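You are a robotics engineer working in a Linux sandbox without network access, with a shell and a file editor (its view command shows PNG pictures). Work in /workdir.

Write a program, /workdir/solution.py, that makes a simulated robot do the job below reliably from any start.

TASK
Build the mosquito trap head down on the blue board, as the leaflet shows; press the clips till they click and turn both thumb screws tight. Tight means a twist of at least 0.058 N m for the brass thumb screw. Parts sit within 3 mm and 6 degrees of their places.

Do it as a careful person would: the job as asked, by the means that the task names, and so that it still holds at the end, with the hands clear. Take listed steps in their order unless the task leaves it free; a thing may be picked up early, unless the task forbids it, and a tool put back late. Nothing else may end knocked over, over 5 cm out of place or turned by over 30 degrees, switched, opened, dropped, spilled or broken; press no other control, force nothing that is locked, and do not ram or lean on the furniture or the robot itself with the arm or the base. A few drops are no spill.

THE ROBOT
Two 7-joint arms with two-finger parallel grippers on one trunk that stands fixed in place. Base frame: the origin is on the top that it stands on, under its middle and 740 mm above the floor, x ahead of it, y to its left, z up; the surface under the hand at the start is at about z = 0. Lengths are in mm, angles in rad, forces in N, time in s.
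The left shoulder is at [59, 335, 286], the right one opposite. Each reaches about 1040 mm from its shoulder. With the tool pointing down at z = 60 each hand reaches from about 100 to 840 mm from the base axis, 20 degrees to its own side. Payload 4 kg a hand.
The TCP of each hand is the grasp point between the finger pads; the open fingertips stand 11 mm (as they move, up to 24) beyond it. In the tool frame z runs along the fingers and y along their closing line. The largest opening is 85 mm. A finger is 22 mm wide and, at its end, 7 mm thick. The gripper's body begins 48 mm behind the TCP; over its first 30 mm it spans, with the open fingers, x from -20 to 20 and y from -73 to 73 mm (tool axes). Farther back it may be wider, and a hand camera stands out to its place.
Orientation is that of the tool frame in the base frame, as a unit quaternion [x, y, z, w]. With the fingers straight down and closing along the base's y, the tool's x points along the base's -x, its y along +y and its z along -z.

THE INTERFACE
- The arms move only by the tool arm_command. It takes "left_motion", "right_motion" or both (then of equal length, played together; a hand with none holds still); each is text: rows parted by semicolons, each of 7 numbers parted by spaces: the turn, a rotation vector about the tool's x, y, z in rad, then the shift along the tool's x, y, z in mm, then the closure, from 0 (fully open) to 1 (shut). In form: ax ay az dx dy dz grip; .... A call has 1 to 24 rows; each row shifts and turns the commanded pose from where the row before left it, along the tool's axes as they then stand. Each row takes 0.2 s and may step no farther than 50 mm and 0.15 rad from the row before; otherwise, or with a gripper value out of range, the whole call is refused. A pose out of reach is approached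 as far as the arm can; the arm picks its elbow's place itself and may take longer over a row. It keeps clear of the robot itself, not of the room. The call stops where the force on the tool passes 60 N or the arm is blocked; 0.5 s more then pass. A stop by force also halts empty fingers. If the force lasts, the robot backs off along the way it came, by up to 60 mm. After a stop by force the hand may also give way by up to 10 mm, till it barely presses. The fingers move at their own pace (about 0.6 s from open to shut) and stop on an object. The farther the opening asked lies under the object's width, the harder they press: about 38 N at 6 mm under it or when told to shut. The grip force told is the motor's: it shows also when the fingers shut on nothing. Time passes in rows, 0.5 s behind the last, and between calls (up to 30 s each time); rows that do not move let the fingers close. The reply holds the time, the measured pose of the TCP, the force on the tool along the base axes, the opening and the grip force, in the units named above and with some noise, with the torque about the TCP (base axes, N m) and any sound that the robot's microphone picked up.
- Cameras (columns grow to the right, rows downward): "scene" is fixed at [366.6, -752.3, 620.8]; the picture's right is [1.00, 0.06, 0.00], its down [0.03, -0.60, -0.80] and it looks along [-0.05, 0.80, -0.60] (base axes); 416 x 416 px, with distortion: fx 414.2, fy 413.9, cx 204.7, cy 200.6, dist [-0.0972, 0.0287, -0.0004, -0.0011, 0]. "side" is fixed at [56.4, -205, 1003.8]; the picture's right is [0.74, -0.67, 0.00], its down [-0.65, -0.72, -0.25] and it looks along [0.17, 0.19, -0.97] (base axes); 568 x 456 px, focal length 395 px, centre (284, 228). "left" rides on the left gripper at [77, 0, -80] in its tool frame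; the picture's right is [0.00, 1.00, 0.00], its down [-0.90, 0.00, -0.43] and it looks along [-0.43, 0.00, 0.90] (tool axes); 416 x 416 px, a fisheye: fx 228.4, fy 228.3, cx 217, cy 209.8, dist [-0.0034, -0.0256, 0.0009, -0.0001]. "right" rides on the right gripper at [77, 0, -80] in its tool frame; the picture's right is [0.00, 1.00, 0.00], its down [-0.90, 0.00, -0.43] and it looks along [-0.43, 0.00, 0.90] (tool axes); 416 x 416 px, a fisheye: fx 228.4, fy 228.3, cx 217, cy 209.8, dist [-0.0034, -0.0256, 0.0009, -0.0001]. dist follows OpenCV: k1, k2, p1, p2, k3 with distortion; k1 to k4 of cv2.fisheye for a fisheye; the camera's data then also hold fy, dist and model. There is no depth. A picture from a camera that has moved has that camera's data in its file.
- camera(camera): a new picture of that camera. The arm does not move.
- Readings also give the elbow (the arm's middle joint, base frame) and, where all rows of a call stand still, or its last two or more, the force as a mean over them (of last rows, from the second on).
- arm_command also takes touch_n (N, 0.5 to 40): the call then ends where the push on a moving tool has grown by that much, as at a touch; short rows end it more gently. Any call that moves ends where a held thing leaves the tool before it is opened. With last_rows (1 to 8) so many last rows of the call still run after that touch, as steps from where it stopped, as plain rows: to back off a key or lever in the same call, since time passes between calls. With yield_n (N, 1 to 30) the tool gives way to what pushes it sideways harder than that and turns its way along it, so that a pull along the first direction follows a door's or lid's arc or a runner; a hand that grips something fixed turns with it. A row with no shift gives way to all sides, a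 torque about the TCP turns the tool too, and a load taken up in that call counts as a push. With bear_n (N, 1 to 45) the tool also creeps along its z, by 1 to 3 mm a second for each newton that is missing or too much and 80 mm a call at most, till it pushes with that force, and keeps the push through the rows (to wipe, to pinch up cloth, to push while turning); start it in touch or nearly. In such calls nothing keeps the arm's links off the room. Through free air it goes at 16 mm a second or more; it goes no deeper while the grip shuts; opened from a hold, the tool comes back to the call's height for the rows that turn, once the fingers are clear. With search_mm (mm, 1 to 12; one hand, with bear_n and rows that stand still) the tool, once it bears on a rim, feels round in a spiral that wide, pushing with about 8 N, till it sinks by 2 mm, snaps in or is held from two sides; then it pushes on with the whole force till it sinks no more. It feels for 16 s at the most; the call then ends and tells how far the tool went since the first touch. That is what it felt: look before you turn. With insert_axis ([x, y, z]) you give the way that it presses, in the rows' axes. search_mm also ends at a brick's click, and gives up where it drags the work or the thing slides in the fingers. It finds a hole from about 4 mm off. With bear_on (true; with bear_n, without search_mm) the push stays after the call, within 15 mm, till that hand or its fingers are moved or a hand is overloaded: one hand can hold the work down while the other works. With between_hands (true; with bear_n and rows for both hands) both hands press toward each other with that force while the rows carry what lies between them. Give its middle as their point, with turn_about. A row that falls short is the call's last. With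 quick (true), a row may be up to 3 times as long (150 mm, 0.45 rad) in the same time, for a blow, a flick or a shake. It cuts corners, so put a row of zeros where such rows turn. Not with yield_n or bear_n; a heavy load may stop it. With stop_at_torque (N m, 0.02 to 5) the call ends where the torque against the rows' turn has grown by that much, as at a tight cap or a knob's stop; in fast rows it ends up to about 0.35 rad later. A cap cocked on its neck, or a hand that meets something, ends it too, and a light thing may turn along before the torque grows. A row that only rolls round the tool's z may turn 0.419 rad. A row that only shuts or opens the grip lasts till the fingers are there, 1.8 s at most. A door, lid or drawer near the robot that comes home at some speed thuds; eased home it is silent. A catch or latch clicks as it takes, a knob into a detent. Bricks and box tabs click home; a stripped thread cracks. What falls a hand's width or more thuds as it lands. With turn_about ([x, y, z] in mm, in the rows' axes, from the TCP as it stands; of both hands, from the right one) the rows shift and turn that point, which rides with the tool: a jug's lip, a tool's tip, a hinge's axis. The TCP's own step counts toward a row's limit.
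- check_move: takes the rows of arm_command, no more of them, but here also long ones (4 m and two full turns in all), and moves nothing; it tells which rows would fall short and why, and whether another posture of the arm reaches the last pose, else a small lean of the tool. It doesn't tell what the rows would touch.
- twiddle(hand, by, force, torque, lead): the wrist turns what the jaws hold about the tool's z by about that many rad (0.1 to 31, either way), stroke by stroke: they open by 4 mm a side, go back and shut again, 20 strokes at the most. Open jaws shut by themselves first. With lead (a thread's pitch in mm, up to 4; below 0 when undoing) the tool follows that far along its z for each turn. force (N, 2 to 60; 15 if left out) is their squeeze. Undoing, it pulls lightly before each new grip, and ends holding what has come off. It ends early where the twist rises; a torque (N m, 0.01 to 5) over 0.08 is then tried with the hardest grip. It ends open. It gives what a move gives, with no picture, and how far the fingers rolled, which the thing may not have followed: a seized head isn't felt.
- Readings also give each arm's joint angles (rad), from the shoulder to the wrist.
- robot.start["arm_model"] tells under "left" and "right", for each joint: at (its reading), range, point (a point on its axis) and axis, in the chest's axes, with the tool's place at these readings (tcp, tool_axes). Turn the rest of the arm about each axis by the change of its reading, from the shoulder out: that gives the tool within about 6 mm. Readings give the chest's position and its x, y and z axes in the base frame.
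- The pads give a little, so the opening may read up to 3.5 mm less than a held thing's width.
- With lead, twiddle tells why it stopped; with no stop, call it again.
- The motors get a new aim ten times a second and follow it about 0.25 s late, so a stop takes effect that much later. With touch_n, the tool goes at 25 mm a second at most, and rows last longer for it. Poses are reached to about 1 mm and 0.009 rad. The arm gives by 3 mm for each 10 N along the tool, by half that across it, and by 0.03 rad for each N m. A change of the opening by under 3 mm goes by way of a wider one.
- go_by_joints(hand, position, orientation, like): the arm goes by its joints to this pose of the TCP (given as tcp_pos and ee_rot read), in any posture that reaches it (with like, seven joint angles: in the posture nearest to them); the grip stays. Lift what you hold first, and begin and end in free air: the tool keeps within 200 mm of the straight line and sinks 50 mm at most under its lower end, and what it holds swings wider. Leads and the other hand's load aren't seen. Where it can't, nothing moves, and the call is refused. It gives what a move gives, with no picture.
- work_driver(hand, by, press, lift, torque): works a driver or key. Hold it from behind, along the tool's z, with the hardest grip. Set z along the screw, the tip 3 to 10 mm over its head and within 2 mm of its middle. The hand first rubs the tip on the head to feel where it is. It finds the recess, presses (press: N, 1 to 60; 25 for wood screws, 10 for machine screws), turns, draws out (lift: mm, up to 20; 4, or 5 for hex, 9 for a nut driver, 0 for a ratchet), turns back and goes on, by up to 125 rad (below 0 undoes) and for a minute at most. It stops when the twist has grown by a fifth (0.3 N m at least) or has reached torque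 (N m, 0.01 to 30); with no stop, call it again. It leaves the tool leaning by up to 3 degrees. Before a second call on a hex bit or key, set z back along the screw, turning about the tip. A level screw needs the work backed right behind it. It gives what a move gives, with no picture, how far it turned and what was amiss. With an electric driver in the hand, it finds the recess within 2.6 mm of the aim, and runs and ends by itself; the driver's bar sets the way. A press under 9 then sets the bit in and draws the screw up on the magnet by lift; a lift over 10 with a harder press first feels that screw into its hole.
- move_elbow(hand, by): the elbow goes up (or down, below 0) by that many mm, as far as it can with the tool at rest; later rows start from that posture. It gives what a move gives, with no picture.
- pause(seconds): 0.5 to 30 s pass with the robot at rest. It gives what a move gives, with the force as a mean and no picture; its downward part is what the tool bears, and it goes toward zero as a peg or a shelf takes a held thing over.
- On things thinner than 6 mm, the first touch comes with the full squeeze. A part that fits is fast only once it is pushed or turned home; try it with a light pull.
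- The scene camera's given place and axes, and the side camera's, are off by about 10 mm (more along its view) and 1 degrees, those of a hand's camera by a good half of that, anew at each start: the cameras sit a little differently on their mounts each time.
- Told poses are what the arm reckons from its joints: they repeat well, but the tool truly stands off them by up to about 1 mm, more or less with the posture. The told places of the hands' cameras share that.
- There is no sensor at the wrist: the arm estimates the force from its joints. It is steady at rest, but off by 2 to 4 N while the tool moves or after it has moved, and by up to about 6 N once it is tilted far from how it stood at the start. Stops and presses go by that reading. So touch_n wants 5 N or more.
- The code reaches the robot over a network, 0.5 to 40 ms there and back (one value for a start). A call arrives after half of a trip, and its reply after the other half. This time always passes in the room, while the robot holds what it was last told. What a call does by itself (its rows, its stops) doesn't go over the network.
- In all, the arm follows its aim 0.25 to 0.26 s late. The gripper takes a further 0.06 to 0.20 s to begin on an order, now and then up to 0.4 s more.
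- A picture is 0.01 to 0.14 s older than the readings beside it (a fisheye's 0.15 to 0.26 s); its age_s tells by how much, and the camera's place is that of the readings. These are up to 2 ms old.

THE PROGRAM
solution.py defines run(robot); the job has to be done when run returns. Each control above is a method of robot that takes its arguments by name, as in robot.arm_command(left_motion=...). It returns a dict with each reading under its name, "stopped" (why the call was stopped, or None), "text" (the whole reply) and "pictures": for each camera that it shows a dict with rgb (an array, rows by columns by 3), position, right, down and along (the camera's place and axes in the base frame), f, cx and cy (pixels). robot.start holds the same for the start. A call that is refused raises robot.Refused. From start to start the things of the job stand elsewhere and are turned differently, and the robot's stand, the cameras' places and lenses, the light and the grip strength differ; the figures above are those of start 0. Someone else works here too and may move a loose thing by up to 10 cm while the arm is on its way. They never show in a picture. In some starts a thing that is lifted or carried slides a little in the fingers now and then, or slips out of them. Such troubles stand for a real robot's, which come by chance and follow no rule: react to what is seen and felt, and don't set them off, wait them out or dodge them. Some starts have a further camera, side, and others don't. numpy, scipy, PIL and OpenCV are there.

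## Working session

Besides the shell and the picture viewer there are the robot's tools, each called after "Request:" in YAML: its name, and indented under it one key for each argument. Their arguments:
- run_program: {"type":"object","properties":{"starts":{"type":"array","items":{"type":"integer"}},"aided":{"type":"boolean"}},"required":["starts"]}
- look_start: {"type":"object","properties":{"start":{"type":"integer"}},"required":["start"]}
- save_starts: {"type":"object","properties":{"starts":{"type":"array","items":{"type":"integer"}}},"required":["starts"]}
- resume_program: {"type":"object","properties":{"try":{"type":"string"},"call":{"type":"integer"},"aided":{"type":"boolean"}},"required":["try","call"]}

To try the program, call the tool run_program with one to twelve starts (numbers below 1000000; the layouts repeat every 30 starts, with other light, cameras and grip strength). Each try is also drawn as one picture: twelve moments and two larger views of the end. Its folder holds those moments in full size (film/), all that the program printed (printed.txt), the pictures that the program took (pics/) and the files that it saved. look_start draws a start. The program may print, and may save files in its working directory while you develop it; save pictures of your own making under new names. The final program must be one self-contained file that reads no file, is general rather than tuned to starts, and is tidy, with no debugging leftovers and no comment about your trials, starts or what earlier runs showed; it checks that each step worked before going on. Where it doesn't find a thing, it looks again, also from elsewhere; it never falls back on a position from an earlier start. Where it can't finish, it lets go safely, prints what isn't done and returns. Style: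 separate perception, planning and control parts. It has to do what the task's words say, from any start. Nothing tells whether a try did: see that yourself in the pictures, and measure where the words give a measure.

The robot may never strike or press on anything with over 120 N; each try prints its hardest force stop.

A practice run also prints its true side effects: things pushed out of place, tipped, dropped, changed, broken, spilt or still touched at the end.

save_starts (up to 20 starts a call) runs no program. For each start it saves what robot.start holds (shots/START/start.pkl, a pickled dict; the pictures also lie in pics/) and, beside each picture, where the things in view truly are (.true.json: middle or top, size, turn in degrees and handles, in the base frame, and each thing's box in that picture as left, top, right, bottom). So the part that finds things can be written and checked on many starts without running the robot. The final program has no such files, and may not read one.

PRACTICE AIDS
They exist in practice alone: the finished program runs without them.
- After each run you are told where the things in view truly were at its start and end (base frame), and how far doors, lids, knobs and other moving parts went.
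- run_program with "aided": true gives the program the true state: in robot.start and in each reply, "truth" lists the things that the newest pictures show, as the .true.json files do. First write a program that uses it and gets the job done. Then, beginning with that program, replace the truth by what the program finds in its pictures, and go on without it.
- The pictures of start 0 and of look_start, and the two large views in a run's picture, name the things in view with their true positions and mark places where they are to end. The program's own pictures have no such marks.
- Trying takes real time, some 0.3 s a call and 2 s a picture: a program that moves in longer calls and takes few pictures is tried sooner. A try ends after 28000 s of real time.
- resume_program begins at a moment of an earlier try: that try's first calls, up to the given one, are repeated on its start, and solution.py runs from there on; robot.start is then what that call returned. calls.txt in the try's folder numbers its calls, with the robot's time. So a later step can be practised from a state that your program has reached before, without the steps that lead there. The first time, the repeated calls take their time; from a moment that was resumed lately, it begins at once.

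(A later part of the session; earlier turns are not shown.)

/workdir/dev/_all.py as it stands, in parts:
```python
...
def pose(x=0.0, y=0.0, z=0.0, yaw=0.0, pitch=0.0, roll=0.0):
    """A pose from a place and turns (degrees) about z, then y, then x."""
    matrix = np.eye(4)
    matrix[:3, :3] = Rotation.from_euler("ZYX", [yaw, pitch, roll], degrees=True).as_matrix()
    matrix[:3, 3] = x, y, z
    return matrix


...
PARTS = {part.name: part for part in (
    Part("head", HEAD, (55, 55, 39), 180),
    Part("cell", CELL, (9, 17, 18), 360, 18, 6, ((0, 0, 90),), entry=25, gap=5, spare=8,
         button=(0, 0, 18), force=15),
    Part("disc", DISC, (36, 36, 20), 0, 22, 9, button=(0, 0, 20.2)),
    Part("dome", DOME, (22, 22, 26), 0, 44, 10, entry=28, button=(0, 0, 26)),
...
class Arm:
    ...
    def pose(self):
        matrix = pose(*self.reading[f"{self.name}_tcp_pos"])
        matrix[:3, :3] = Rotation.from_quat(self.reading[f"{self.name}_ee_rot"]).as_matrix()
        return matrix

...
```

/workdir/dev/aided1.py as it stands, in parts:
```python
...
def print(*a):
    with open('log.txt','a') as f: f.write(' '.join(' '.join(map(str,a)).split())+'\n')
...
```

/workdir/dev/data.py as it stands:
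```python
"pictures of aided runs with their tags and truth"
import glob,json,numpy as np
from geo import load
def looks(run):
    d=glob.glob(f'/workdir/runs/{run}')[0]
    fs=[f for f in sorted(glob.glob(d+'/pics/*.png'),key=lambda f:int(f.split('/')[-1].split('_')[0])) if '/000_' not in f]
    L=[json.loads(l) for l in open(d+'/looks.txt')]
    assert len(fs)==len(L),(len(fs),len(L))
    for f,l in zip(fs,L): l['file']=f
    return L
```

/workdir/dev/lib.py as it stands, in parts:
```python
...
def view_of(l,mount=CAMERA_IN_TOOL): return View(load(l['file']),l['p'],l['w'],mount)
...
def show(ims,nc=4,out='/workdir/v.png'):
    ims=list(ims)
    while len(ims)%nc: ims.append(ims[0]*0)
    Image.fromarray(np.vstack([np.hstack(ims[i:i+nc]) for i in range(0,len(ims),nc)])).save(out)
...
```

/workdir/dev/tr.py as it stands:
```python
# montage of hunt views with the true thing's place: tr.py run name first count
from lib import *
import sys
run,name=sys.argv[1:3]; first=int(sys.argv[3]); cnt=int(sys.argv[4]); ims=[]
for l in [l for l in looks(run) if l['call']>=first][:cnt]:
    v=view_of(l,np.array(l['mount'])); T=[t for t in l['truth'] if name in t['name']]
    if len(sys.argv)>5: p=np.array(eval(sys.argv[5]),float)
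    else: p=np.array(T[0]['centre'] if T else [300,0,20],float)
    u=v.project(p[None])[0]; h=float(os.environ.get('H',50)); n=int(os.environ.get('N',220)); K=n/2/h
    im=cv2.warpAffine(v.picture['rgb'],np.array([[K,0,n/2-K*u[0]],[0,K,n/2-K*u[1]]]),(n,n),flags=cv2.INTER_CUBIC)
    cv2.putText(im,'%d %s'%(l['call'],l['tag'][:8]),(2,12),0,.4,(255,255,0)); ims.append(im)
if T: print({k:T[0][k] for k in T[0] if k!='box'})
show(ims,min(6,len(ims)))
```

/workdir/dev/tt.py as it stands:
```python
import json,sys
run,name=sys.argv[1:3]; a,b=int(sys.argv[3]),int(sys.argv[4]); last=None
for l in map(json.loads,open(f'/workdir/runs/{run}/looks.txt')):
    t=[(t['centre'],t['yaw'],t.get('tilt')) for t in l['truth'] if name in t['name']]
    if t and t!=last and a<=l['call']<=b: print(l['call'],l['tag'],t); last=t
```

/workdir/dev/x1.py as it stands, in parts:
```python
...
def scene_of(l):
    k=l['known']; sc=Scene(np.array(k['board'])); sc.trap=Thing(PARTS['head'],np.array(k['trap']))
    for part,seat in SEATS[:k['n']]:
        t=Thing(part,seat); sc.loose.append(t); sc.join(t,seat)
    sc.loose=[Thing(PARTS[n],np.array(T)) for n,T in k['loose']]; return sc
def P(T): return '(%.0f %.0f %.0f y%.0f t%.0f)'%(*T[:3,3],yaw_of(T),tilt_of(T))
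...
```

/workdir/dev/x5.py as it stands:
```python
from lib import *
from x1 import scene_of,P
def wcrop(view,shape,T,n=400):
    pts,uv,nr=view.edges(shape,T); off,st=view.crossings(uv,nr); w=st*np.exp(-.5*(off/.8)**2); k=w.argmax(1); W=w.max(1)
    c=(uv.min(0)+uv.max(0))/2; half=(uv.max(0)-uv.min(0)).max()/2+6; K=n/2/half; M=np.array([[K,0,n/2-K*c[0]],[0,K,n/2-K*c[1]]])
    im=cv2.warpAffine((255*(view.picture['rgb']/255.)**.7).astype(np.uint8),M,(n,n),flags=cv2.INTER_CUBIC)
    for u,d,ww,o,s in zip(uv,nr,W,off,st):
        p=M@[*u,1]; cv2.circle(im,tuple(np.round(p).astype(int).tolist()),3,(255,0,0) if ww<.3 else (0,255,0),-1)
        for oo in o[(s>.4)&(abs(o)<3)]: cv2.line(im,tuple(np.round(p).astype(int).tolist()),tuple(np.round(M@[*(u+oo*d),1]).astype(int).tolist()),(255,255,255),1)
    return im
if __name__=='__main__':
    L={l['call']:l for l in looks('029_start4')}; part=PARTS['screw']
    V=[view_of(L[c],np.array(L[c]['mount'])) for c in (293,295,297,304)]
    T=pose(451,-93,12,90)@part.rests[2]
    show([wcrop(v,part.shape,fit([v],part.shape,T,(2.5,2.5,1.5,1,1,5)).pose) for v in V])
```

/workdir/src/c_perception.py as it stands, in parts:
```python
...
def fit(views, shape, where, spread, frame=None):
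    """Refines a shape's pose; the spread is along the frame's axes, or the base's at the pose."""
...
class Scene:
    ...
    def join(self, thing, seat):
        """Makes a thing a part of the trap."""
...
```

Request:
run_program:
  starts: [3,4,5,7,9,12]
  aided: true

```text
start 3: the program ran to its end; ended at 537 s after 359 calls; force stops 0; side effects: none; picture: runs/031_start3/film.png
truly, at the start (base frame, mm): small square fan middle [360.0, 312.0, 20.0], turned -90.0 degrees; funnel cover middle [280.0, -238.0, 42.0], turned -90.0 degrees; lithium cell middle [248.0, 152.0, 21.0], turned -90.0 degrees; round led disc middle [330.0, 169.0, 22.0], turned -90.0 degrees; purple light dome middle [470.0, 42.0, 25.0], turned -90.0 degrees; side post middle [265.0, 232.0, 30.0], turned -90.0 degrees; side post middle [265.0, 277.0, 30.0], turned -90.0 degrees; fan housing middle [445.0, 212.0, 31.0], turned -90.0 degrees; brass thumb screw middle [475.0, -18.0, 31.0], turned -90.0 degrees; brass thumb screw middle [475.0, -68.0, 31.0], turned -90.0 degrees; grey catch cage middle [435.0, -178.0, 41.0], turned -90.0 degrees; studded bottom plate middle [435.0, -321.0, 22.0], turned -90.0 degrees; rubber foot middle [238.0, -333.0, 19.0], turned -90.0 degrees; rubber foot middle [272.0, -369.0, 19.0], turned -90.0 degrees; rubber foot middle [306.0, -333.0, 19.0], turned -90.0 degrees; rubber foot middle [340.0, -369.0, 19.0], turned -90.0 degrees
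truly, at the end (base frame, mm): small square fan middle [299.0, -77.0, 89.0], turned -90.0 degrees; funnel cover middle [300.0, -77.0, 125.0], turned -90.0 degrees; lithium cell middle [300.0, -78.0, 26.0], turned -90.0 degrees; round led disc middle [300.0, -78.0, 46.0], turned -90.0 degrees; purple light dome middle [300.0, -78.0, 52.0], turned -89.0 degrees; side post middle [300.0, -124.0, 59.0], turned -90.0 degrees; side post middle [300.0, -32.0, 59.0], turned -90.0 degrees; fan housing middle [300.0, -78.0, 88.0], turned -90.0 degrees; brass thumb screw middle [475.0, -18.0, 31.0], turned -90.0 degrees; brass thumb screw middle [287.0, -116.0, 117.0], turned -86.0 degrees; grey catch cage middle [435.0, -178.0, 41.0], turned -90.0 degrees; studded bottom plate middle [435.0, -321.0, 22.0], turned -90.0 degrees; rubber foot middle [238.0, -333.0, 19.0], turned -90.0 degrees; rubber foot middle [272.0, -369.0, 19.0], turned -90.0 degrees; rubber foot middle [306.0, -333.0, 19.0], turned -90.0 degrees; rubber foot middle [340.0, -369.0, 19.0], turned -90.0 degrees
fan: it slipped out of the fingers
screw: it slipped out of the fingers
screw: the fingers met something on the way down
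screw: the fingers met something on the way down
screw: the fingers met something on the way down
screw: the fingers met something on the way down
screw: no grasp of it is in reach
Not finished: the screw could not be fitted. Still to fit: screw, screw, cage, plate, foot, foot, foot, foot.

start 4: the program ran to its end; ended at 932 s after 593 calls; force stops 0; side effects: none; picture: runs/031_start4/film.png
truly, at the start (base frame, mm): small square fan middle [360.0, 312.0, 20.0], turned -90.0 degrees; funnel cover middle [280.0, -238.0, 42.0], turned -90.0 degrees; lithium cell middle [248.0, 152.0, 21.0], turned -90.0 degrees; round led disc middle [330.0, 169.0, 22.0], turned -90.0 degrees; purple light dome middle [470.0, 42.0, 25.0], turned -90.0 degrees; side post middle [265.0, 232.0, 30.0], turned -90.0 degrees; side post middle [265.0, 277.0, 30.0], turned -90.0 degrees; fan housing middle [445.0, 212.0, 31.0], turned -90.0 degrees; brass thumb screw middle [475.0, -18.0, 31.0], turned -90.0 degrees; brass thumb screw middle [475.0, -68.0, 31.0], turned -90.0 degrees; grey catch cage middle [435.0, -178.0, 41.0], turned -90.0 degrees; studded bottom plate middle [435.0, -321.0, 22.0], turned -90.0 degrees; rubber foot middle [238.0, -333.0, 19.0], turned -90.0 degrees; rubber foot middle [272.0, -369.0, 19.0], turned -90.0 degrees; rubber foot middle [306.0, -333.0, 19.0], turned -90.0 degrees; rubber foot middle [340.0, -369.0, 19.0], turned -90.0 degrees
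truly, at the end (base frame, mm): small square fan middle [300.0, -78.0, 89.0], turned -91.0 degrees; funnel cover middle [300.0, -78.0, 125.0], turned -90.0 degrees; lithium cell middle [300.0, -78.0, 26.0], turned -90.0 degrees; round led disc middle [300.0, -78.0, 46.0], turned -91.0 degrees; purple light dome middle [300.0, -78.0, 52.0], turned -91.0 degrees; side post middle [300.0, -124.0, 59.0], turned -90.0 degrees; side post middle [300.0, -32.0, 59.0], turned -90.0 degrees; fan housing middle [300.0, -78.0, 88.0], turned -90.0 degrees; brass thumb screw middle [342.0, -37.0, 117.0], turned -105.0 degrees; brass thumb screw middle [259.0, -119.0, 117.0], turned -104.0 degrees; grey catch cage middle [300.0, -78.0, 139.0], turned -90.0 degrees; studded bottom plate middle [300.0, -78.0, 173.0], turned -90.0 degrees; rubber foot middle [263.0, -115.0, 178.0], turned -92.0 degrees; rubber foot middle [263.0, -41.0, 178.0], turned -87.0 degrees; rubber foot middle [354.0, -276.0, 20.0], turned 2.0 degrees; rubber foot middle [340.0, -369.0, 19.0], turned -90.0 degrees
post: it slipped out of the fingers
fan: it slipped out of the fingers
foot: it slipped out of the fingers
foot: it is not between the fingers
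foot: it is not between the fingers
foot: it is not between the fingers
foot: it is not between the fingers
foot: it is not between the fingers
Not finished: the foot could not be fitted. Still to fit: foot, foot.

start 5: the program ran to its end; ended at 1937 s after 627 calls; force stops 0; side effects: none; picture: runs/031_start5/film.png
truly, at the start (base frame, mm): small square fan middle [360.0, 312.0, 20.0], turned -90.0 degrees; funnel cover middle [280.0, -238.0, 42.0], turned -90.0 degrees; lithium cell middle [248.0, 152.0, 21.0], turned -90.0 degrees; round led disc middle [330.0, 169.0, 22.0], turned -90.0 degrees; purple light dome middle [470.0, 42.0, 25.0], turned -90.0 degrees; side post middle [265.0, 232.0, 30.0], turned -90.0 degrees; side post middle [265.0, 277.0, 30.0], turned -90.0 degrees; fan housing middle [445.0, 212.0, 31.0], turned -90.0 degrees; brass thumb screw middle [475.0, -18.0, 31.0], turned -90.0 degrees; brass thumb screw middle [475.0, -68.0, 31.0], turned -90.0 degrees; grey catch cage middle [435.0, -178.0, 41.0], turned -90.0 degrees; studded bottom plate middle [435.0, -321.0, 22.0], turned -90.0 degrees; rubber foot middle [238.0, -333.0, 19.0], turned -90.0 degrees; rubber foot middle [272.0, -369.0, 19.0], turned -90.0 degrees; rubber foot middle [306.0, -333.0, 19.0], turned -90.0 degrees; rubber foot middle [340.0, -369.0, 19.0], turned -90.0 degrees
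truly, at the end (base frame, mm): small square fan middle [436.0, -64.0, 33.0], turned -89.0 degrees; funnel cover middle [433.0, -64.0, 69.0], turned -89.0 degrees; lithium cell middle [300.0, -77.0, 25.0], turned -90.0 degrees; round led disc middle [300.0, -77.0, 46.0], turned -90.0 degrees; purple light dome middle [300.0, -77.0, 52.0], turned -91.0 degrees; side post middle [300.0, -123.0, 59.0], turned -91.0 degrees; side post middle [301.0, -31.0, 59.0], turned -90.0 degrees; fan housing middle [437.0, -64.0, 33.0], turned -89.0 degrees; brass thumb screw middle [473.0, -23.0, 70.0], turned -82.0 degrees; brass thumb screw middle [394.0, -106.0, 57.0], turned -98.0 degrees; grey catch cage middle [435.0, -178.0, 41.0], turned -90.0 degrees; studded bottom plate middle [435.0, -321.0, 22.0], turned -90.0 degrees; rubber foot middle [238.0, -333.0, 19.0], turned -90.0 degrees; rubber foot middle [272.0, -369.0, 19.0], turned -90.0 degrees; rubber foot middle [306.0, -333.0, 19.0], turned -90.0 degrees; rubber foot middle [340.0, -369.0, 19.0], turned -90.0 degrees
post: it slipped out of the fingers
post: the left arm was stopped: out of reach
post: the left arm was stopped: out of reach
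screw: it slipped out of the fingers
screw: it does not go into its seat
screw: the head is nowhere to be seen
screw: the head is nowhere to be seen
screw: the head is nowhere to be seen
screw: the head is nowhere to be seen
Not finished: the screw could not be fitted. Still to fit: screw, cage, plate, foot, foot, foot, foot.

start 7: the program ran to its end; ended at 791 s after 522 calls; force stops 0; side effects: none; picture: runs/031_start7/film.png
truly, at the start (base frame, mm): small square fan middle [360.0, 312.0, 20.0], turned -90.0 degrees; funnel cover middle [280.0, -238.0, 42.0], turned -90.0 degrees; lithium cell middle [248.0, 152.0, 21.0], turned -90.0 degrees; round led disc middle [330.0, 169.0, 22.0], turned -90.0 degrees; purple light dome middle [470.0, 42.0, 25.0], turned -90.0 degrees; side post middle [265.0, 232.0, 30.0], turned -90.0 degrees; side post middle [265.0, 277.0, 30.0], turned -90.0 degrees; fan housing middle [445.0, 212.0, 31.0], turned -90.0 degrees; brass thumb screw middle [475.0, -18.0, 31.0], turned -90.0 degrees; brass thumb screw middle [475.0, -68.0, 31.0], turned -90.0 degrees; grey catch cage middle [435.0, -178.0, 41.0], turned -90.0 degrees; studded bottom plate middle [435.0, -321.0, 22.0], turned -90.0 degrees; rubber foot middle [238.0, -333.0, 19.0], turned -90.0 degrees; rubber foot middle [272.0, -369.0, 19.0], turned -90.0 degrees; rubber foot middle [306.0, -333.0, 19.0], turned -90.0 degrees; rubber foot middle [340.0, -369.0, 19.0], turned -90.0 degrees
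truly, at the end (base frame, mm): small square fan middle [301.0, -78.0, 89.0], turned -90.0 degrees; funnel cover middle [300.0, -78.0, 125.0], turned -91.0 degrees; lithium cell middle [300.0, -78.0, 26.0], turned -90.0 degrees; round led disc middle [300.0, -78.0, 46.0], turned -91.0 degrees; purple light dome middle [300.0, -78.0, 52.0], turned -89.0 degrees; side post middle [300.0, -124.0, 59.0], turned -90.0 degrees; side post middle [301.0, -32.0, 59.0], turned -91.0 degrees; fan housing middle [300.0, -78.0, 88.0], turned -90.0 degrees; brass thumb screw middle [342.0, -37.0, 117.0], turned -97.0 degrees; brass thumb screw middle [259.0, -119.0, 117.0], turned -98.0 degrees; grey catch cage middle [300.0, -78.0, 139.0], turned -91.0 degrees; studded bottom plate middle [300.0, -78.0, 173.0], turned -91.0 degrees; rubber foot middle [263.0, -115.0, 178.0], turned -91.0 degrees; rubber foot middle [263.0, -41.0, 178.0], turned -90.0 degrees; rubber foot middle [337.0, -116.0, 178.0], turned -89.0 degrees; rubber foot middle [337.0, -42.0, 178.0], turned -90.0 degrees
dome: it slipped out of the fingers
cage: it slipped out of the fingers
The trap is built.

start 9: the program ran to its end; ended at 835 s after 557 calls; force stops 0; side effects: none; picture: runs/031_start9/film.png
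truly, at the start (base frame, mm): small square fan middle [360.0, 312.0, 20.0], turned -90.0 degrees; funnel cover middle [280.0, -238.0, 42.0], turned -90.0 degrees; lithium cell middle [248.0, 152.0, 21.0], turned -90.0 degrees; round led disc middle [330.0, 169.0, 22.0], turned -90.0 degrees; purple light dome middle [470.0, 42.0, 25.0], turned -90.0 degrees; side post middle [265.0, 232.0, 30.0], turned -90.0 degrees; side post middle [265.0, 277.0, 30.0], turned -90.0 degrees; fan housing middle [445.0, 212.0, 31.0], turned -90.0 degrees; brass thumb screw middle [475.0, -18.0, 31.0], turned -90.0 degrees; brass thumb screw middle [475.0, -68.0, 31.0], turned -90.0 degrees; grey catch cage middle [435.0, -178.0, 41.0], turned -90.0 degrees; studded bottom plate middle [435.0, -321.0, 22.0], turned -90.0 degrees; rubber foot middle [238.0, -333.0, 19.0], turned -90.0 degrees; rubber foot middle [272.0, -369.0, 19.0], turned -90.0 degrees; rubber foot middle [306.0, -333.0, 19.0], turned -90.0 degrees; rubber foot middle [340.0, -369.0, 19.0], turned -90.0 degrees
truly, at the end (base frame, mm): small square fan middle [300.0, -77.0, 89.0], turned -90.0 degrees; funnel cover middle [299.0, -78.0, 125.0], turned -91.0 degrees; round led disc middle [300.0, -77.0, 46.0], turned -92.0 degrees; purple light dome middle [300.0, -77.0, 52.0], turned -91.0 degrees; side post middle [299.0, -123.0, 59.0], turned -91.0 degrees; fan housing middle [300.0, -77.0, 88.0], turned -91.0 degrees; brass thumb screw middle [341.0, -37.0, 117.0], turned -102.0 degrees; brass thumb screw middle [258.0, -118.0, 117.0], turned -108.0 degrees; grey catch cage middle [299.0, -78.0, 139.0], turned -91.0 degrees; studded bottom plate middle [299.0, -78.0, 173.0], turned -91.0 degrees;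 rubber foot middle [262.0, -114.0, 178.0], turned -88.0 degrees; rubber foot middle [262.0, -40.0, 178.0], turned -87.0 degrees; rubber foot middle [336.0, -115.0, 178.0], turned -114.0 degrees; rubber foot middle [336.0, -41.0, 178.0], turned -105.0 degrees; lamp head middle [300.0, -77.0, 32.0], turned -90.0 degrees; blue work board middle [360.0, -3.0, 13.0], turned -90.0 degrees
cell: it slipped out of the fingers
cover: it slipped out of the fingers
foot: it slipped out of the fingers
The trap is built.

start 12: the program ran to its end; ended at 817 s after 474 calls; force stops 0; side effects: none; picture: runs/031_start12/film.png
truly, at the start (base frame, mm): small square fan middle [360.0, 312.0, 20.0], turned -90.0 degrees; funnel cover middle [280.0, -238.0, 42.0], turned -90.0 degrees; lithium cell middle [248.0, 152.0, 21.0], turned -90.0 degrees; round led disc middle [330.0, 169.0, 22.0], turned -90.0 degrees; purple light dome middle [470.0, 42.0, 25.0], turned -90.0 degrees; side post middle [265.0, 232.0, 30.0], turned -90.0 degrees; side post middle [265.0, 277.0, 30.0], turned -90.0 degrees; fan housing middle [445.0, 212.0, 31.0], turned -90.0 degrees; brass thumb screw middle [475.0, -18.0, 31.0], turned -90.0 degrees; brass thumb screw middle [475.0, -68.0, 31.0], turned -90.0 degrees; grey catch cage middle [435.0, -178.0, 41.0], turned -90.0 degrees; studded bottom plate middle [435.0, -321.0, 22.0], turned -90.0 degrees; rubber foot middle [238.0, -333.0, 19.0], turned -90.0 degrees; rubber foot middle [272.0, -369.0, 19.0], turned -90.0 degrees; rubber foot middle [306.0, -333.0, 19.0], turned -90.0 degrees; rubber foot middle [340.0, -369.0, 19.0], turned -90.0 degrees
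truly, at the end (base frame, mm): small square fan middle [300.0, -78.0, 89.0], turned -90.0 degrees; funnel cover middle [300.0, -78.0, 125.0], turned -91.0 degrees; lithium cell middle [301.0, -78.0, 26.0], turned -90.0 degrees; round led disc middle [301.0, -78.0, 46.0], turned -98.0 degrees; purple light dome middle [301.0, -78.0, 52.0], turned -90.0 degrees; side post middle [301.0, -124.0, 59.0], turned -90.0 degrees; side post middle [301.0, -32.0, 59.0], turned -90.0 degrees; fan housing middle [301.0, -78.0, 88.0], turned -90.0 degrees; brass thumb screw middle [342.0, -37.0, 117.0], turned -104.0 degrees; brass thumb screw middle [259.0, -118.0, 117.0], turned -100.0 degrees; grey catch cage middle [437.0, -292.0, 47.0], turned 133.0 degrees; studded bottom plate middle [435.0, -321.0, 22.0], turned -90.0 degrees; rubber foot middle [238.0, -333.0, 19.0], turned -90.0 degrees; rubber foot middle [272.0, -369.0, 19.0], turned -90.0 degrees; rubber foot middle [306.0, -333.0, 19.0], turned -90.0 degrees; rubber foot middle [340.0, -369.0, 19.0], turned -90.0 degrees
post: it slipped out of the fingers
cage: it slipped out of the fingers
cage: the cage is nowhere to be seen
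cage: the cage is nowhere to be seen
cage: the cage is nowhere to be seen
cage: the cage is nowhere to be seen
cage: the cage is nowhere to be seen
Not finished: the cage could not be fitted. Still to fit: cage, plate, foot, foot, foot, foot.
```

```bash
cd /workdir/dev; python sm.py 31 400 3 4 9 12 | grep -v "propose none\|FIT in_fingers\|LOOK set_down" | sed 's/ [0-9.]*s$//; s/-- examine \(([^)]*)\) ([^)]*)/-- examine \1/' | cut -c1-140 | awk '/=====/{n=0} {n++; if(n<24) print}'; grep -h "left the tool" ../runs/031_start{4,9}/log.txt | cut -c1-90
```

```text
===== 031_start3
  fan | !! INJECT drop fan 1.0 (300.5 -78.0 115.6 y0.3 t0.0)
  fan | !! set_down it slipped out of the fingers
  fan | -- propose (301.4 -76.9 80.2 y1.3 t1.2) 0.37
  fan | -- examine (300.9 -78.0 80.4 y-0.4 t0.0) 0.54/0.56;
  screw | !! INJECT drop screw 0.85 (283.5 -113.8 172.8 y-0.1 t0.0)
  screw | !! set_down it slipped out of the fingers
  screw | -- propose (269.3 -121.9 116.9 y-178.6 t89.4) 0.86
  screw | -- examine (269.5 -121.8 116.8 y-173.8 t90.0) 0.83/0.83;
  screw | -- choose side -1 w14 STAGED pick [ 293. -124. 135. 6. -0. 15.] place [302. 66. 40. -0. -0. -0.]
  screw | FIT check screw (270.2 -121.7 116.8 y4.0 t90.2) d [0.7 0.1 0. ] n68 q0.64
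  screw | !! pick the fingers met something on the way down
  screw | -- propose (269.2 -120.5 116.6 y8.5 t91.3) 0.84
  screw | -- examine (268.8 -120.6 116.4 y-174.4 t90.0) 0.82/0.82;
  screw | -- choose side -1 w14 pick [ 306. -122. 135. 20. 43. 21.] place [ 240. -113. 141. -15. -45. 0.]
  screw | FIT check screw (268.9 -120.5 116.3 y-175.8 t90.0) d [ 0.1 0.1 -0.1] n42 q0.44
  screw | !! pick the fingers met something on the way down
  screw | -- propose (269.5 -116.0 115.8 y4.5 t91.5) 0.84
  screw | -- examine (269.0 -115.9 116.0 y-176.2 t90.0) 0.82/0.82;
  screw | -- choose side 1 w14 STAGED pick [ 277. -120. 133. -11. -43. 21.] place [346. 142. 38. 30. -45. 0.]
  screw | FIT check screw (271.5 -116.4 115.7 y4.2 t90.3) d [ 2.5 -0.5 -0.3] n68 q0.58
  screw | !! pick the fingers met something on the way down
  screw | -- propose (270.7 -116.6 115.1 y-1.2 t90.3) 0.86
===== 031_start4
  post | !! INJECT drop post 1.0 (301.4 -32.0 56.3 y-0.1 t0.3)
  post | !! set_down it slipped out of the fingers
  post | -- propose (301.9 -32.1 41.0 y1.0 t1.0) 0.75
  post | -- examine (301.3 -31.5 41.5 y0.8 t0.0) 0.71/0.74;
  fan | !! set_down it slipped out of the fingers
  fan | -- propose (329.8 97.3 11.1 y0.0 t0.6) 0.61
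  fan | -- examine (329.0 97.7 12.3 y-0.0 t0.0) 0.51/0.56;
  foot | !! INJECT drop foot 0.85 (334.5 -140.4 205.2 y-0.6 t0.3)
  foot | !! set_down it slipped out of the fingers
  foot | -- propose (354.6 -276.9 11.9 y0.0 t1.4) 0.60
  foot | #488 774.8 r use go_by_joints (432.1 -304.3 260.2 | -0 -0 -0) F [ 0.7 -1. 1.4] w 85.2 j -0.442 0.265
  foot | -- examine (354.7 -276.8 12.1 y-0.1 t0.0) 0.58/0.61;
  foot | FIT check foot (355.4 -276.6 11.9 y-0.1 t0.1) d [ 0.7 0.2 -0.2] n38 q0.34
  foot | FIT pick foot (355.5 -276.5 11.9 y-0.1 t0.0) d [ 0.1 0.1 -0. ] n44 q0.18
  foot | !! pick it is not between the fingers
  foot | -- propose (355.1 -276.6 12.2 y-0.0 t0.4) 0.62
  foot | -- examine (354.7 -276.5 12.0 y-0.1 t0.0) 0.57/0.63;
  foot | FIT check foot (355.1 -276.4 11.8 y-0.1 t0.1) d [ 0.4 0.1 -0.2] n40 q0.34
  foot | FIT pick foot (354.5 -276.5 11.7 y-0.1 t0.0) d [-0.6 -0.1 -0. ] n44 q0.23
  foot | !! pick it is not between the fingers
  foot | -- propose (355.0 -276.7 11.8 y-0.1 t0.4) 0.65
  foot | -- examine (354.7 -276.6 12.0 y-0.1 t0.0) 0.59/0.64;
===== 031_start9
  cell | !! INJECT drop cell 0.3 (264.1 82.6 49.6 y-0.2 t0.1)
  cell | !! set_down it slipped out of the fingers
  cell | -- propose (267.8 81.7 12.0 y-1.5 t0.4) 0.31
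  cell | -- examine (267.7 82.2 12.4 y-0.5 t0.0) 0.44/0.53;
  cover | !! INJECT drop cover 1.0 (301.1 -78.1 113.7 y-0.5 t0.1)
  cover | !! set_down it slipped out of the fingers
  cover | -- propose (301.4 -77.9 97.0 y-0.6 t0.4) 0.73
  cover | -- examine (301.6 -77.9 97.0 y-0.5 t0.0) 0.73/0.75;
  foot | !! set_down it slipped out of the fingers
  foot | -- propose (338.5 -201.4 12.0 y-0.0 t0.5) 0.79
  foot | #519 783.8 r use go_by_joints (424.0 -308.3 260.0 | -0 -0 0) F [-0.2 0.1 0. ] w 85.1 j -0.517 0.255
  foot | -- examine (339.0 -201.7 12.4 y0.0 t0.0) 0.72/0.74;
===== 031_start12
  disc | FIT check disc (331.1 148.8 11.0 y0.6 t0.3) d [ 1.1 -20.6 -0.7] n118 q0.71
  disc | FIT check disc (332.9 148.2 11.0 y0.6 t0.0) d [ 1.7 -0.6 -0.1] n120 q0.03
  disc | -- propose (332.3 96.4 9.3 y0.4 t0.4) 0.78
  disc | -- examine (331.4 96.9 11.8 y1.0 t0.0) 0.70/0.74;
  post | !! INJECT drop post 1.0 (301.1 -126.4 56.2 y-0.2 t0.2)
  post | !! set_down it slipped out of the fingers
  post | -- propose (301.0 -126.0 41.1 y0.7 t2.2) 0.82
  post | -- examine (300.4 -127.6 41.3 y0.0 t0.0) 0.65/0.70;
  cage | !! INJECT drop cage 0.5 (376.5 -136.0 173.9 y-0.3 t0.3)
  cage | !! set_down it slipped out of the fingers
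  cage | #378 648.3 r use go_by_joints (420.3 -307.9 259.6 | 0 0 -0) F [ 0.3 -0.2 -0.7] w 85.3 j -0.354 0.218
  cage | !! hunt the cage is nowhere to be seen
  cage | !! hunt the cage is nowhere to be seen
  cage | !! hunt the cage is nowhere to be seen
  cage | !! hunt the cage is nowhere to be seen
  cage | !! hunt the cage is nowhere to be seen
  cage | !! install the cage could not be fitted
#241 330.3 l travel (317.3 16.7 153.9 | -0 0 -0) e [14.9 95. 11.7] F [-1.9 1.8 -1.3] w 40.
#512 769.4 r travel (339.3 -109.7 232.7 | -0 0 -0) e [ 0.8 -69.1 17.1] F [1.1 1.2 0.1] w 5
```

```bash
cd /workdir/dev; python sm.py 31 400 5 | grep -v "propose none" | sed 's/ [0-9.]*s$//; s/-- examine \(([^)]*)\) ([^)]*)/-- examine \1/' | cut -c1-150 | head -34; n=$(grep -n "INJECT drop screw" ../runs/031_start5/log.txt | cut -d: -f1); sed -n "$((n+10)),$((n+50))p" ../runs/031_start5/log.txt | sed 's/ el -\?[0-9]* j [-0-9.]* [-0-9.]*//' | cut -c1-150
```

```text
===== 031_start5
  cell | #42 LOOK set_down
  post | !! INJECT drop post 0.85 (297.8 -9.7 96.8 y-0.2 t0.3)
  post | !! set_down it slipped out of the fingers
  post | -- propose (297.8 -7.0 18.7 y-176.9 t92.4) 0.73
  post | -- examine (297.2 -6.2 19.5 y-177.6 t90.0) 0.72/0.76;
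  post | -- choose side 1 w55 STAGED pick [296. 16. 34. 92. -0. -0.] place [274. 57. 35. 60. -0. -0.]
  post | FIT check post (301.2 -17.9 19.4 y-180.0 t89.7) d [ 4.1 -11.7 -0.2] n85 q0.19
  post | -- propose (349.5 -0.9 21.3 y-174.4 t89.4) 0.69
  post | -- examine (350.8 -0.5 19.7 y-174.3 t90.0) 0.72/0.77;
  post | -- choose side 1 w55 STAGED pick [349. 21. 34. 96. -0. -0.] place [392. 58. 35. 90. -0. -0.]
  post | FIT check post (350.6 -0.0 19.1 y-175.0 t89.9) d [-0.3 0.4 -0.6] n122 q0.64
  post | FIT pick post (350.4 -0.4 19.2 y-174.4 t89.8) d [-0.2 -0.4 0.1] n138 q0.63
  post | FIT in_fingers post (391.5 35.8 34.4 y-179.3 t93.6) d [0.1 0.3 0.3] n138 q0.70
  post | -- choose side 1 w55 pick [392. 69. 35. 90. 45. -0.] place [301. -49. 76. 90. -45. 0.]
  post | FIT check post (392.1 35.1 19.8 y179.9 t89.7) d [ 0.1 -0.9 0.8] n73 q0.87
  post | FIT pick post (391.9 35.2 19.6 y-179.9 t90.2) d [-0.2 0.1 -0.3] n71 q0.87
  post | #209 307.4 l travel (303.9 -45.9 131.5 | 90 -43 -0) F [-0.4 1.6 0.2] w 53.8 j 1.162 1.014 ['left hand out of reach, approached as far as the 
  post | !! set_down the left arm was stopped: out of reach
  post | #216 324.6 l use go_by_joints (432.1 300.0 259.8 | -0 0 -0) F [-0.8 0.9 0.6] w 64.0 j -0.36 0.253
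  post | -- propose (393.0 32.5 19.4 y-180.0 t91.2) 0.78
  post | -- examine (391.7 33.2 19.8 y-179.7 t90.0) 0.68/0.76;
  post | -- choose side 1 w55 pick [392. 66. 36. 90. 45. -0.] place [301. -49. 76. 90. -45. 0.]
  post | FIT check post (391.3 33.5 20.0 y-179.9 t90.1) d [-0.4 0.3 0.2] n71 q0.90
  post | FIT pick post (391.3 33.6 19.7 y-179.7 t90.1) d [-0. 0.1 -0.3] n73 q0.83
  post | #237 379.1 l travel (302.7 -49.2 135.1 | 90 -43 -0) F [-0.3 2. 0.7] w 53.4 j 1.265 1.025 ['left hand out of reach, approached as far as the a
  post | !! set_down the left arm was stopped: out of reach
  post | #244 395.4 l use go_by_joints (432.2 300.2 260.4 | -0 0 0) F [-0.9 2.3 0.6] w 63.6 j -0.379 0.26
  post | -- propose (393.5 32.8 19.0 y-179.8 t91.5) 0.77
  post | -- examine (391.8 33.5 20.0 y-179.7 t90.0) 0.70/0.78;
  post | -- choose side 1 w55 pick [392. 66. 36. 90. 45. -0.] place [301. -49. 76. 90. -45. 0.]
  post | FIT check post (391.6 33.8 20.1 y179.9 t90.1) d [-0.2 0.3 0.1] n67 q0.87
  post | FIT pick post (391.4 34.0 20.0 y-179.8 t90.1) d [-0.2 0.2 -0.1] n71 q0.81
  screw | !! INJECT drop screw 0.15 (477.1 -18.6 73.2 y0.0 t0.0)
#402 689.8 r travel (473.5 -17.7 202.5 | 0 0 0) e [ 0.1 0.1 -0.4] F [ 0.3 0.2 -0.1] w 85.0
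#403 LOOK hunt
#404 693.2 r travel (473.4 -17.8 202.8 | -80 -0 -0) e [-0. 0. -0.1] F [2.7 0.5 0.2] w 85.0
#405 LOOK hunt
-- examine (472.6 -17.5 13.7 y-0.7 t3.9) (472.6 -17.5 13.7 y-0.7 t3.9) 0.80/0.80; 2.9s
#406 699.6 r travel (299.9 -76.8 221.6 | -0 -0 -0) e [-0.1 0.7 -0.3] F [ 1.6 -1.4 -0.2] w 85.0
#407 700.5 r look_at_trap (300.1 -77.3 221.6 | -0 -0 -0) e [ 0.2 -0.1 -0.2] F [0.9 0.4 1.8] w 70.6
#408 LOOK look_at_trap
FIT place_trap trap (299.5 -77.4 12.1 y-1.2 t0.3) d [-0.5 0.1 0.1] s0.70 p0 n285 q0.74
-- choose side -1 w14 pick [476. -18. 61. -1. 4. 1.] place [342. -37. 151. -1. -0. 0.] 0.3s
#410 701.8 r approach (300.1 -77.3 221.6 | -0 -0 -0) e [ 0.1 -0. -0.1] F [1.6 0.2 1.4] w 30.4
#411 704.5 r travel (475.5 -18.3 105.5 | -1 4 1) e [-0.2 -0.2 -0.5] F [ 0.6 -0.3 0.1] w 30.4
#412 LOOK approach
FIT check screw (473.4 -17.7 13.5 y-0.8 t4.0) d [ 0.8 -0.2 -0.2] s0.50 p0 n46 q0.60
#413 705.6 r pick (476.3 -17.3 93.6 | -1 4 1) e [-0.3 1. -0.2] F [ 2.1 -0.9 2.6] w 30.4
#414 707.7 r pick (476.2 -19.0 60.7 | -1 4 1) e [-0.4 -0.7 -0.1] F [ 1.2 -0.3 1.2] w 30.4
#415 LOOK pick
FIT pick screw (472.8 -17.7 13.5 y-0.7 t4.1) d [-0.6 0. 0. ] s0.40 p0 n60 q0.44
#416 708.9 r pick (476.1 -18.6 60.6 | -1 4 1) e [-0.4 -0. -0.2] F [ 1. -0.9 1.1] w 14.0
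#417 710.0 r pick (476.0 -18.2 81.0 | -1 4 1) e [-0.3 0.4 0.3] F [ 1.8 -0.3 -1. ] w 14.0
#418 713.5 r travel (341.9 -36.7 166.5 | -1 0 0) e [-0.3 0.5 0.2] F [ 1.4 -1.9 1.6] w 14.0
#419 LOOK set_down
FIT in_fingers screw (341.8 -36.8 119.3 y-1.2 t0.3) d [ 0.1 -0.3 0.1] s0.44 p0 n52 q0.52
FIT beyond trap (300.5 -77.5 12.0 y-0.9 t0.0) d [ 0.3 -0.1 -0. ] s0.62 p0 n252 q0.72
#420 714.6 r set_down (342.6 -36.6 161.4 | -1 0 -0) e [0.4 0.3 0.2] F [2.1 0.1 2.5] w 14.0
#421 716.0 r set_down (342.5 -36.6 159.8 | -1 0 -0) e [0.3 0.3 8.6] F [-0.7 0.5 1.8] w 14.0 ['stopped in row 4 (righ']
#422 717.4 r set_down (342.2 -37.1 165.5 | -1 0 -0) e [-0. -0.2 -0.7] F [ 2.3 0.2 -1.9] w 14.0
#423 LOOK set_down
FIT in_fingers screw (342.1 -37.6 118.3 y-0.8 t0.2) d [ 0.1 -0.4 0.1] s0.46 p0 n51 q0.53
FIT beyond trap (300.3 -77.4 11.9 y-0.8 t0.1) d [-0.2 0.1 -0.1] s0.63 p0 n249 q0.72
#424 718.4 r set_down (341.8 -35.6 161.1 | -1 -0 0) e [-0.2 0. -0.1] F [ 0.7 -1.1 0.9] w 14.0
#425 719.8 r set_down (342.0 -35.6 159.7 | -1 -0 0) e [-0. 0. 8.5] F [ 2.2 -0.2 2.8] w 14.0 ['stopped in row 4 (righ']
#426 721.1 r set_down (342.1 -36.8 166.3 | -1 0 0) e [0.1 0. 0.1] F [ 0.7 -0.6 -1.4] w 14.0
#427 LOOK set_down
FIT in_fingers screw (342.0 -36.8 119.2 y-0.8 t0.3) d [ 0.2 -0.3 0.2] s0.40 p0 n52 q0.52
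FIT beyond trap (300.3 -77.5 12.0 y-0.8 t0.1) d [-0.1 0.1 -0. ] s0.63 p0 n248 q0.71
#428 722.2 r set_down (341.4 -37.5 161.2 | -1 0 -0) e [-0.6 0.6 0.1] F [ 1.8 -1.7 1.4] w 14.0
#429 723.6 r set_down (342.0 -38.3 159.6 | -1 0 -0) e [-0. -0.2 8.5] F [ 1.1 -2.4 0.6] w 14.0 ['stopped in row 5 (righ']
#430 725.0 r set_down (341.6 -36.8 166.4 | -1 0 -0) e [-0.4 0.1 0.3] F [ 1.3 -2.1 -1.6] w 14.0
#431 LOOK set_down
FIT in_fingers screw (341.5 -37.4 119.0 y-0.8 t0.4) d [ 0.2 -0.4 -0. ] s0.44 p0 n52 q0.53
```

```bash
cd /workdir/dev; n=$(grep -n "INJECT drop screw" ../runs/031_start5/log.txt | cut -d: -f1); sed -n "$((n+52)),$((n+66))p" ../runs/031_start5/log.txt | sed 's/ el -\?[0-9]* j [-0-9.]* [-0-9.]*//' | cut -c1-190;  python tt.py 031_start5 cover 300 445;  python tt.py 031_start5 screw 400 445; python tt.py 031_start5 housing 250 445; grep -n "heard" ../runs/031_start5/log.txt | sed 's/(.*heard/heard/' | tr '\n' ';'; H=25 N=260 python tr.py 031_start5 screw 419 6 "(341,-37,115)"
```

```text
#432 726.1 r set_down (342.7 -36.4 160.9 | -1 0 0) e [-0.6 0.4 -0.5] F [1.9 0.4 3.3] w 14.0
#433 727.4 r set_down (342.7 -36.4 159.6 | -1 0 0) e [-0.6 0.4 8.2] F [2.3 0.1 0.6] w 14.0 ['stopped in row 4 (righ']
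#434 728.7 r set_down (343.0 -37.1 166.4 | -1 0 0) e [ 0.9 -0.3 0. ] F [ 1.4 -0.6 -1. ] w 14.0
#435 LOOK set_down
FIT in_fingers screw (343.3 -37.3 119.4 y-0.8 t1.0) d [ 0.6 -0.4 0.4] s0.50 p0 n50 q0.57
FIT beyond trap (300.2 -77.3 11.9 y-0.8 t0.1) d [-0.1 0.1 -0.1] s0.65 p0 n256 q0.73
#436 729.8 r set_down (341.1 -36.4 161.1 | -1 1 0) e [-0.1 0.3 0.1] F [1. 0.1 2.6] w 14.0
#437 731.5 r set_down (341.5 -37.1 154.7 | -1 1 0) e [ 0.3 -0.4 3.7] F [ 0.2 -1.8 1.4] w 14.0 ['stopped in row 6 (righ']
#438 732.8 r set_down (341.9 -36.5 165.1 | -1 1 -0) e [-0.5 0.2 -0.9] F [-1.2 -1.6 -2.2] w 13.7 ['heard: pop']
!! set_down it does not go into its seat
#439 736.4 r travel (478.7 -16.7 87.9 | -1 5 1) e [1.6 1.3 7.6] F [ 1. -2.7 15.6] w 13.3
#440 737.9 r put_back (478.0 -17.6 82.2 | -1 5 1) e [ 0.9 0.4 20.9] F [-0.2 -0.2 3. ] w 13.3 ['stopped in row 5 (righ']
#441 738.8 r let_go (477.0 -18.0 82.7 | -1 5 1) e [-1. -0.4 0.5] F [ 2.1 -0.1 2.4] w 23.0
#442 739.9 r let_go (477.3 -18.6 118.8 | -1 5 1) e [-0.3 -0.8 0.4] F [ 1.1 0.2 -1.6] w 23.0
#443 741.4 r travel (462.3 -19.2 202.4 | 0 0 0) e [ 0.3 -0.9 -0.5] F [ 1.4 -0.3 -0.4] w 23.0
313 look_at_trap [([280.0, -238.0, 42.0], -90.0, 0)]
346 set_down [([301.0, -78.0, 142.0], -91.0, 0)]
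353 look_at_trap [([301.0, -78.0, 125.0], -90.0, 0)]
384 look_at_trap [([300.0, -78.0, 125.0], -91.0, 0)]
445 hunt [([433.0, -64.0, 69.0], -89.0, 6)]
401 hunt [([475.0, -18.0, 31.0], -88.0, 0), ([258.0, -119.0, 117.0], -100.0, 0)]
419 set_down [([343.0, -37.0, 134.0], -86.0, 4), ([258.0, -119.0, 117.0], -100.0, 0)]
423 set_down [([344.0, -37.0, 133.0], -86.0, 4), ([258.0, -119.0, 117.0], -100.0, 0)]
427 set_down [([344.0, -37.0, 134.0], -85.0, 4), ([258.0, -119.0, 117.0], -100.0, 0)]
431 set_down [([343.0, -37.0, 134.0], -85.0, 4), ([258.0, -119.0, 117.0], -100.0, 0)]
435 set_down [([344.0, -37.0, 134.0], -85.0, 4), ([258.0, -119.0, 117.0], -100.0, 0)]
445 hunt [([473.0, -23.0, 70.0], -82.0, 6), ([394.0, -106.0, 57.0], -98.0, 6)]
251 hunt [([445.0, 212.0, 31.0], -90.0, 0)]
296 set_down [([300.0, -78.0, 108.0], -90.0, 1)]
313 look_at_trap [([300.0, -78.0, 88.0], -90.0, 0)]
384 look_at_trap [([300.0, -78.0, 88.0], -91.0, 0)]
445 hunt [([437.0, -64.0, 33.0], -89.0, 6)]
70:#59 89.9 l click heard: snap'];105:#88 120.6 l click heard: snap'];139:#116 150.5 l click heard: snap'];173:#144 183.1 l click heard: snap'];341:#281 471.5 l click heard: snap'];375:#309 504.8 l click heard: snap'];547:#438 732.8 r set_down heard: pop'];{'name': 'brass thumb screw', 'centre': [473.0, -23.0, 70.0], 'size': [14.0, 14.0, 34.0], 'yaw': -82.0, 'tilt': 6, 'foot_top_z': [53.0, 88.0]}
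```

View /workdir/v.png

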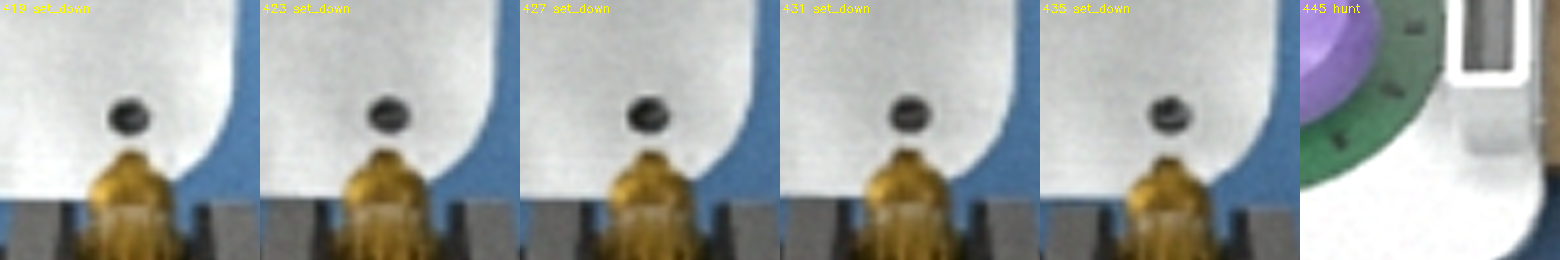

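```bash
cd /workdir/dev; cat > x11.py <<'EOF'
from lib import *
from x5 import wcrop
from x1 import scene_of,P
part=PARTS['foot']; ims=[]; ims2=[]
L=[l for l in looks('031_start4') if l['call']>480 and l['tag'] in('hunt','approach','pick')][:5]
print([(t['centre'],t['yaw'],t['tilt']) for t in L[0]['truth'] if 'foot' in t['name']])
for l in L:
    v=view_of(l,np.array(l['mount'])); sc=scene_of(l)
    R=[max([fit([v],part.shape,pose(354.5,-276,12,y)@r,(2.5,2.5,.5,1,1,5)) for y in range(0,360,30 if k==2 else 360)],key=lambda f:f.sureness) for k,r in enumerate(part.rests)]
    print(l['tag'],l['p'][2],' | '.join('%s %.2f/%.2f'%(P(f.pose),f.sureness,f.quality) for f in R)); ims.append(wcrop(v,part.shape,R[0].pose,240)); ims2.append(wcrop(v,part.shape,R[2].pose,240))
show(ims+ims2,5)
EOF
python x11.py
```

```text
[([263.0, -115.0, 178.0], -92.0, 0), ([263.0, -41.0, 178.0], -87.0, 0), ([354.0, -276.0, 20.0], 2.0, 90), ([340.0, -369.0, 19.0], -90.0, 0)]
hunt 231.4 (354 -277 12 y0 t0) 0.57/0.67 | (354 -276 25 y0 t180) 0.55/0.63 | (354 -270 20 y-88 t90) 0.50/0.63
hunt 231.4 (355 -277 12 y0 t0) 0.54/0.67 | (355 -277 25 y-0 t180) 0.50/0.67 | (355 -271 20 y90 t90) 0.53/0.65
hunt 231.4 (354 -277 12 y-0 t0) 0.52/0.61 | (354 -276 25 y-0 t180) 0.49/0.58 | (354 -283 20 y87 t90) 0.58/0.69
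approach 84.7 (355 -277 12 y0 t0) 0.23/0.35 | (354 -277 25 y0 t180) 0.23/0.33 | (355 -282 20 y88 t91) 0.47/0.61
pick 39.6 (355 -277 12 y0 t0) 0.17/0.18 | (354 -277 25 y-0 t180) 0.15/0.19 | (355 -282 20 y66 t90) 0.39/0.50
```

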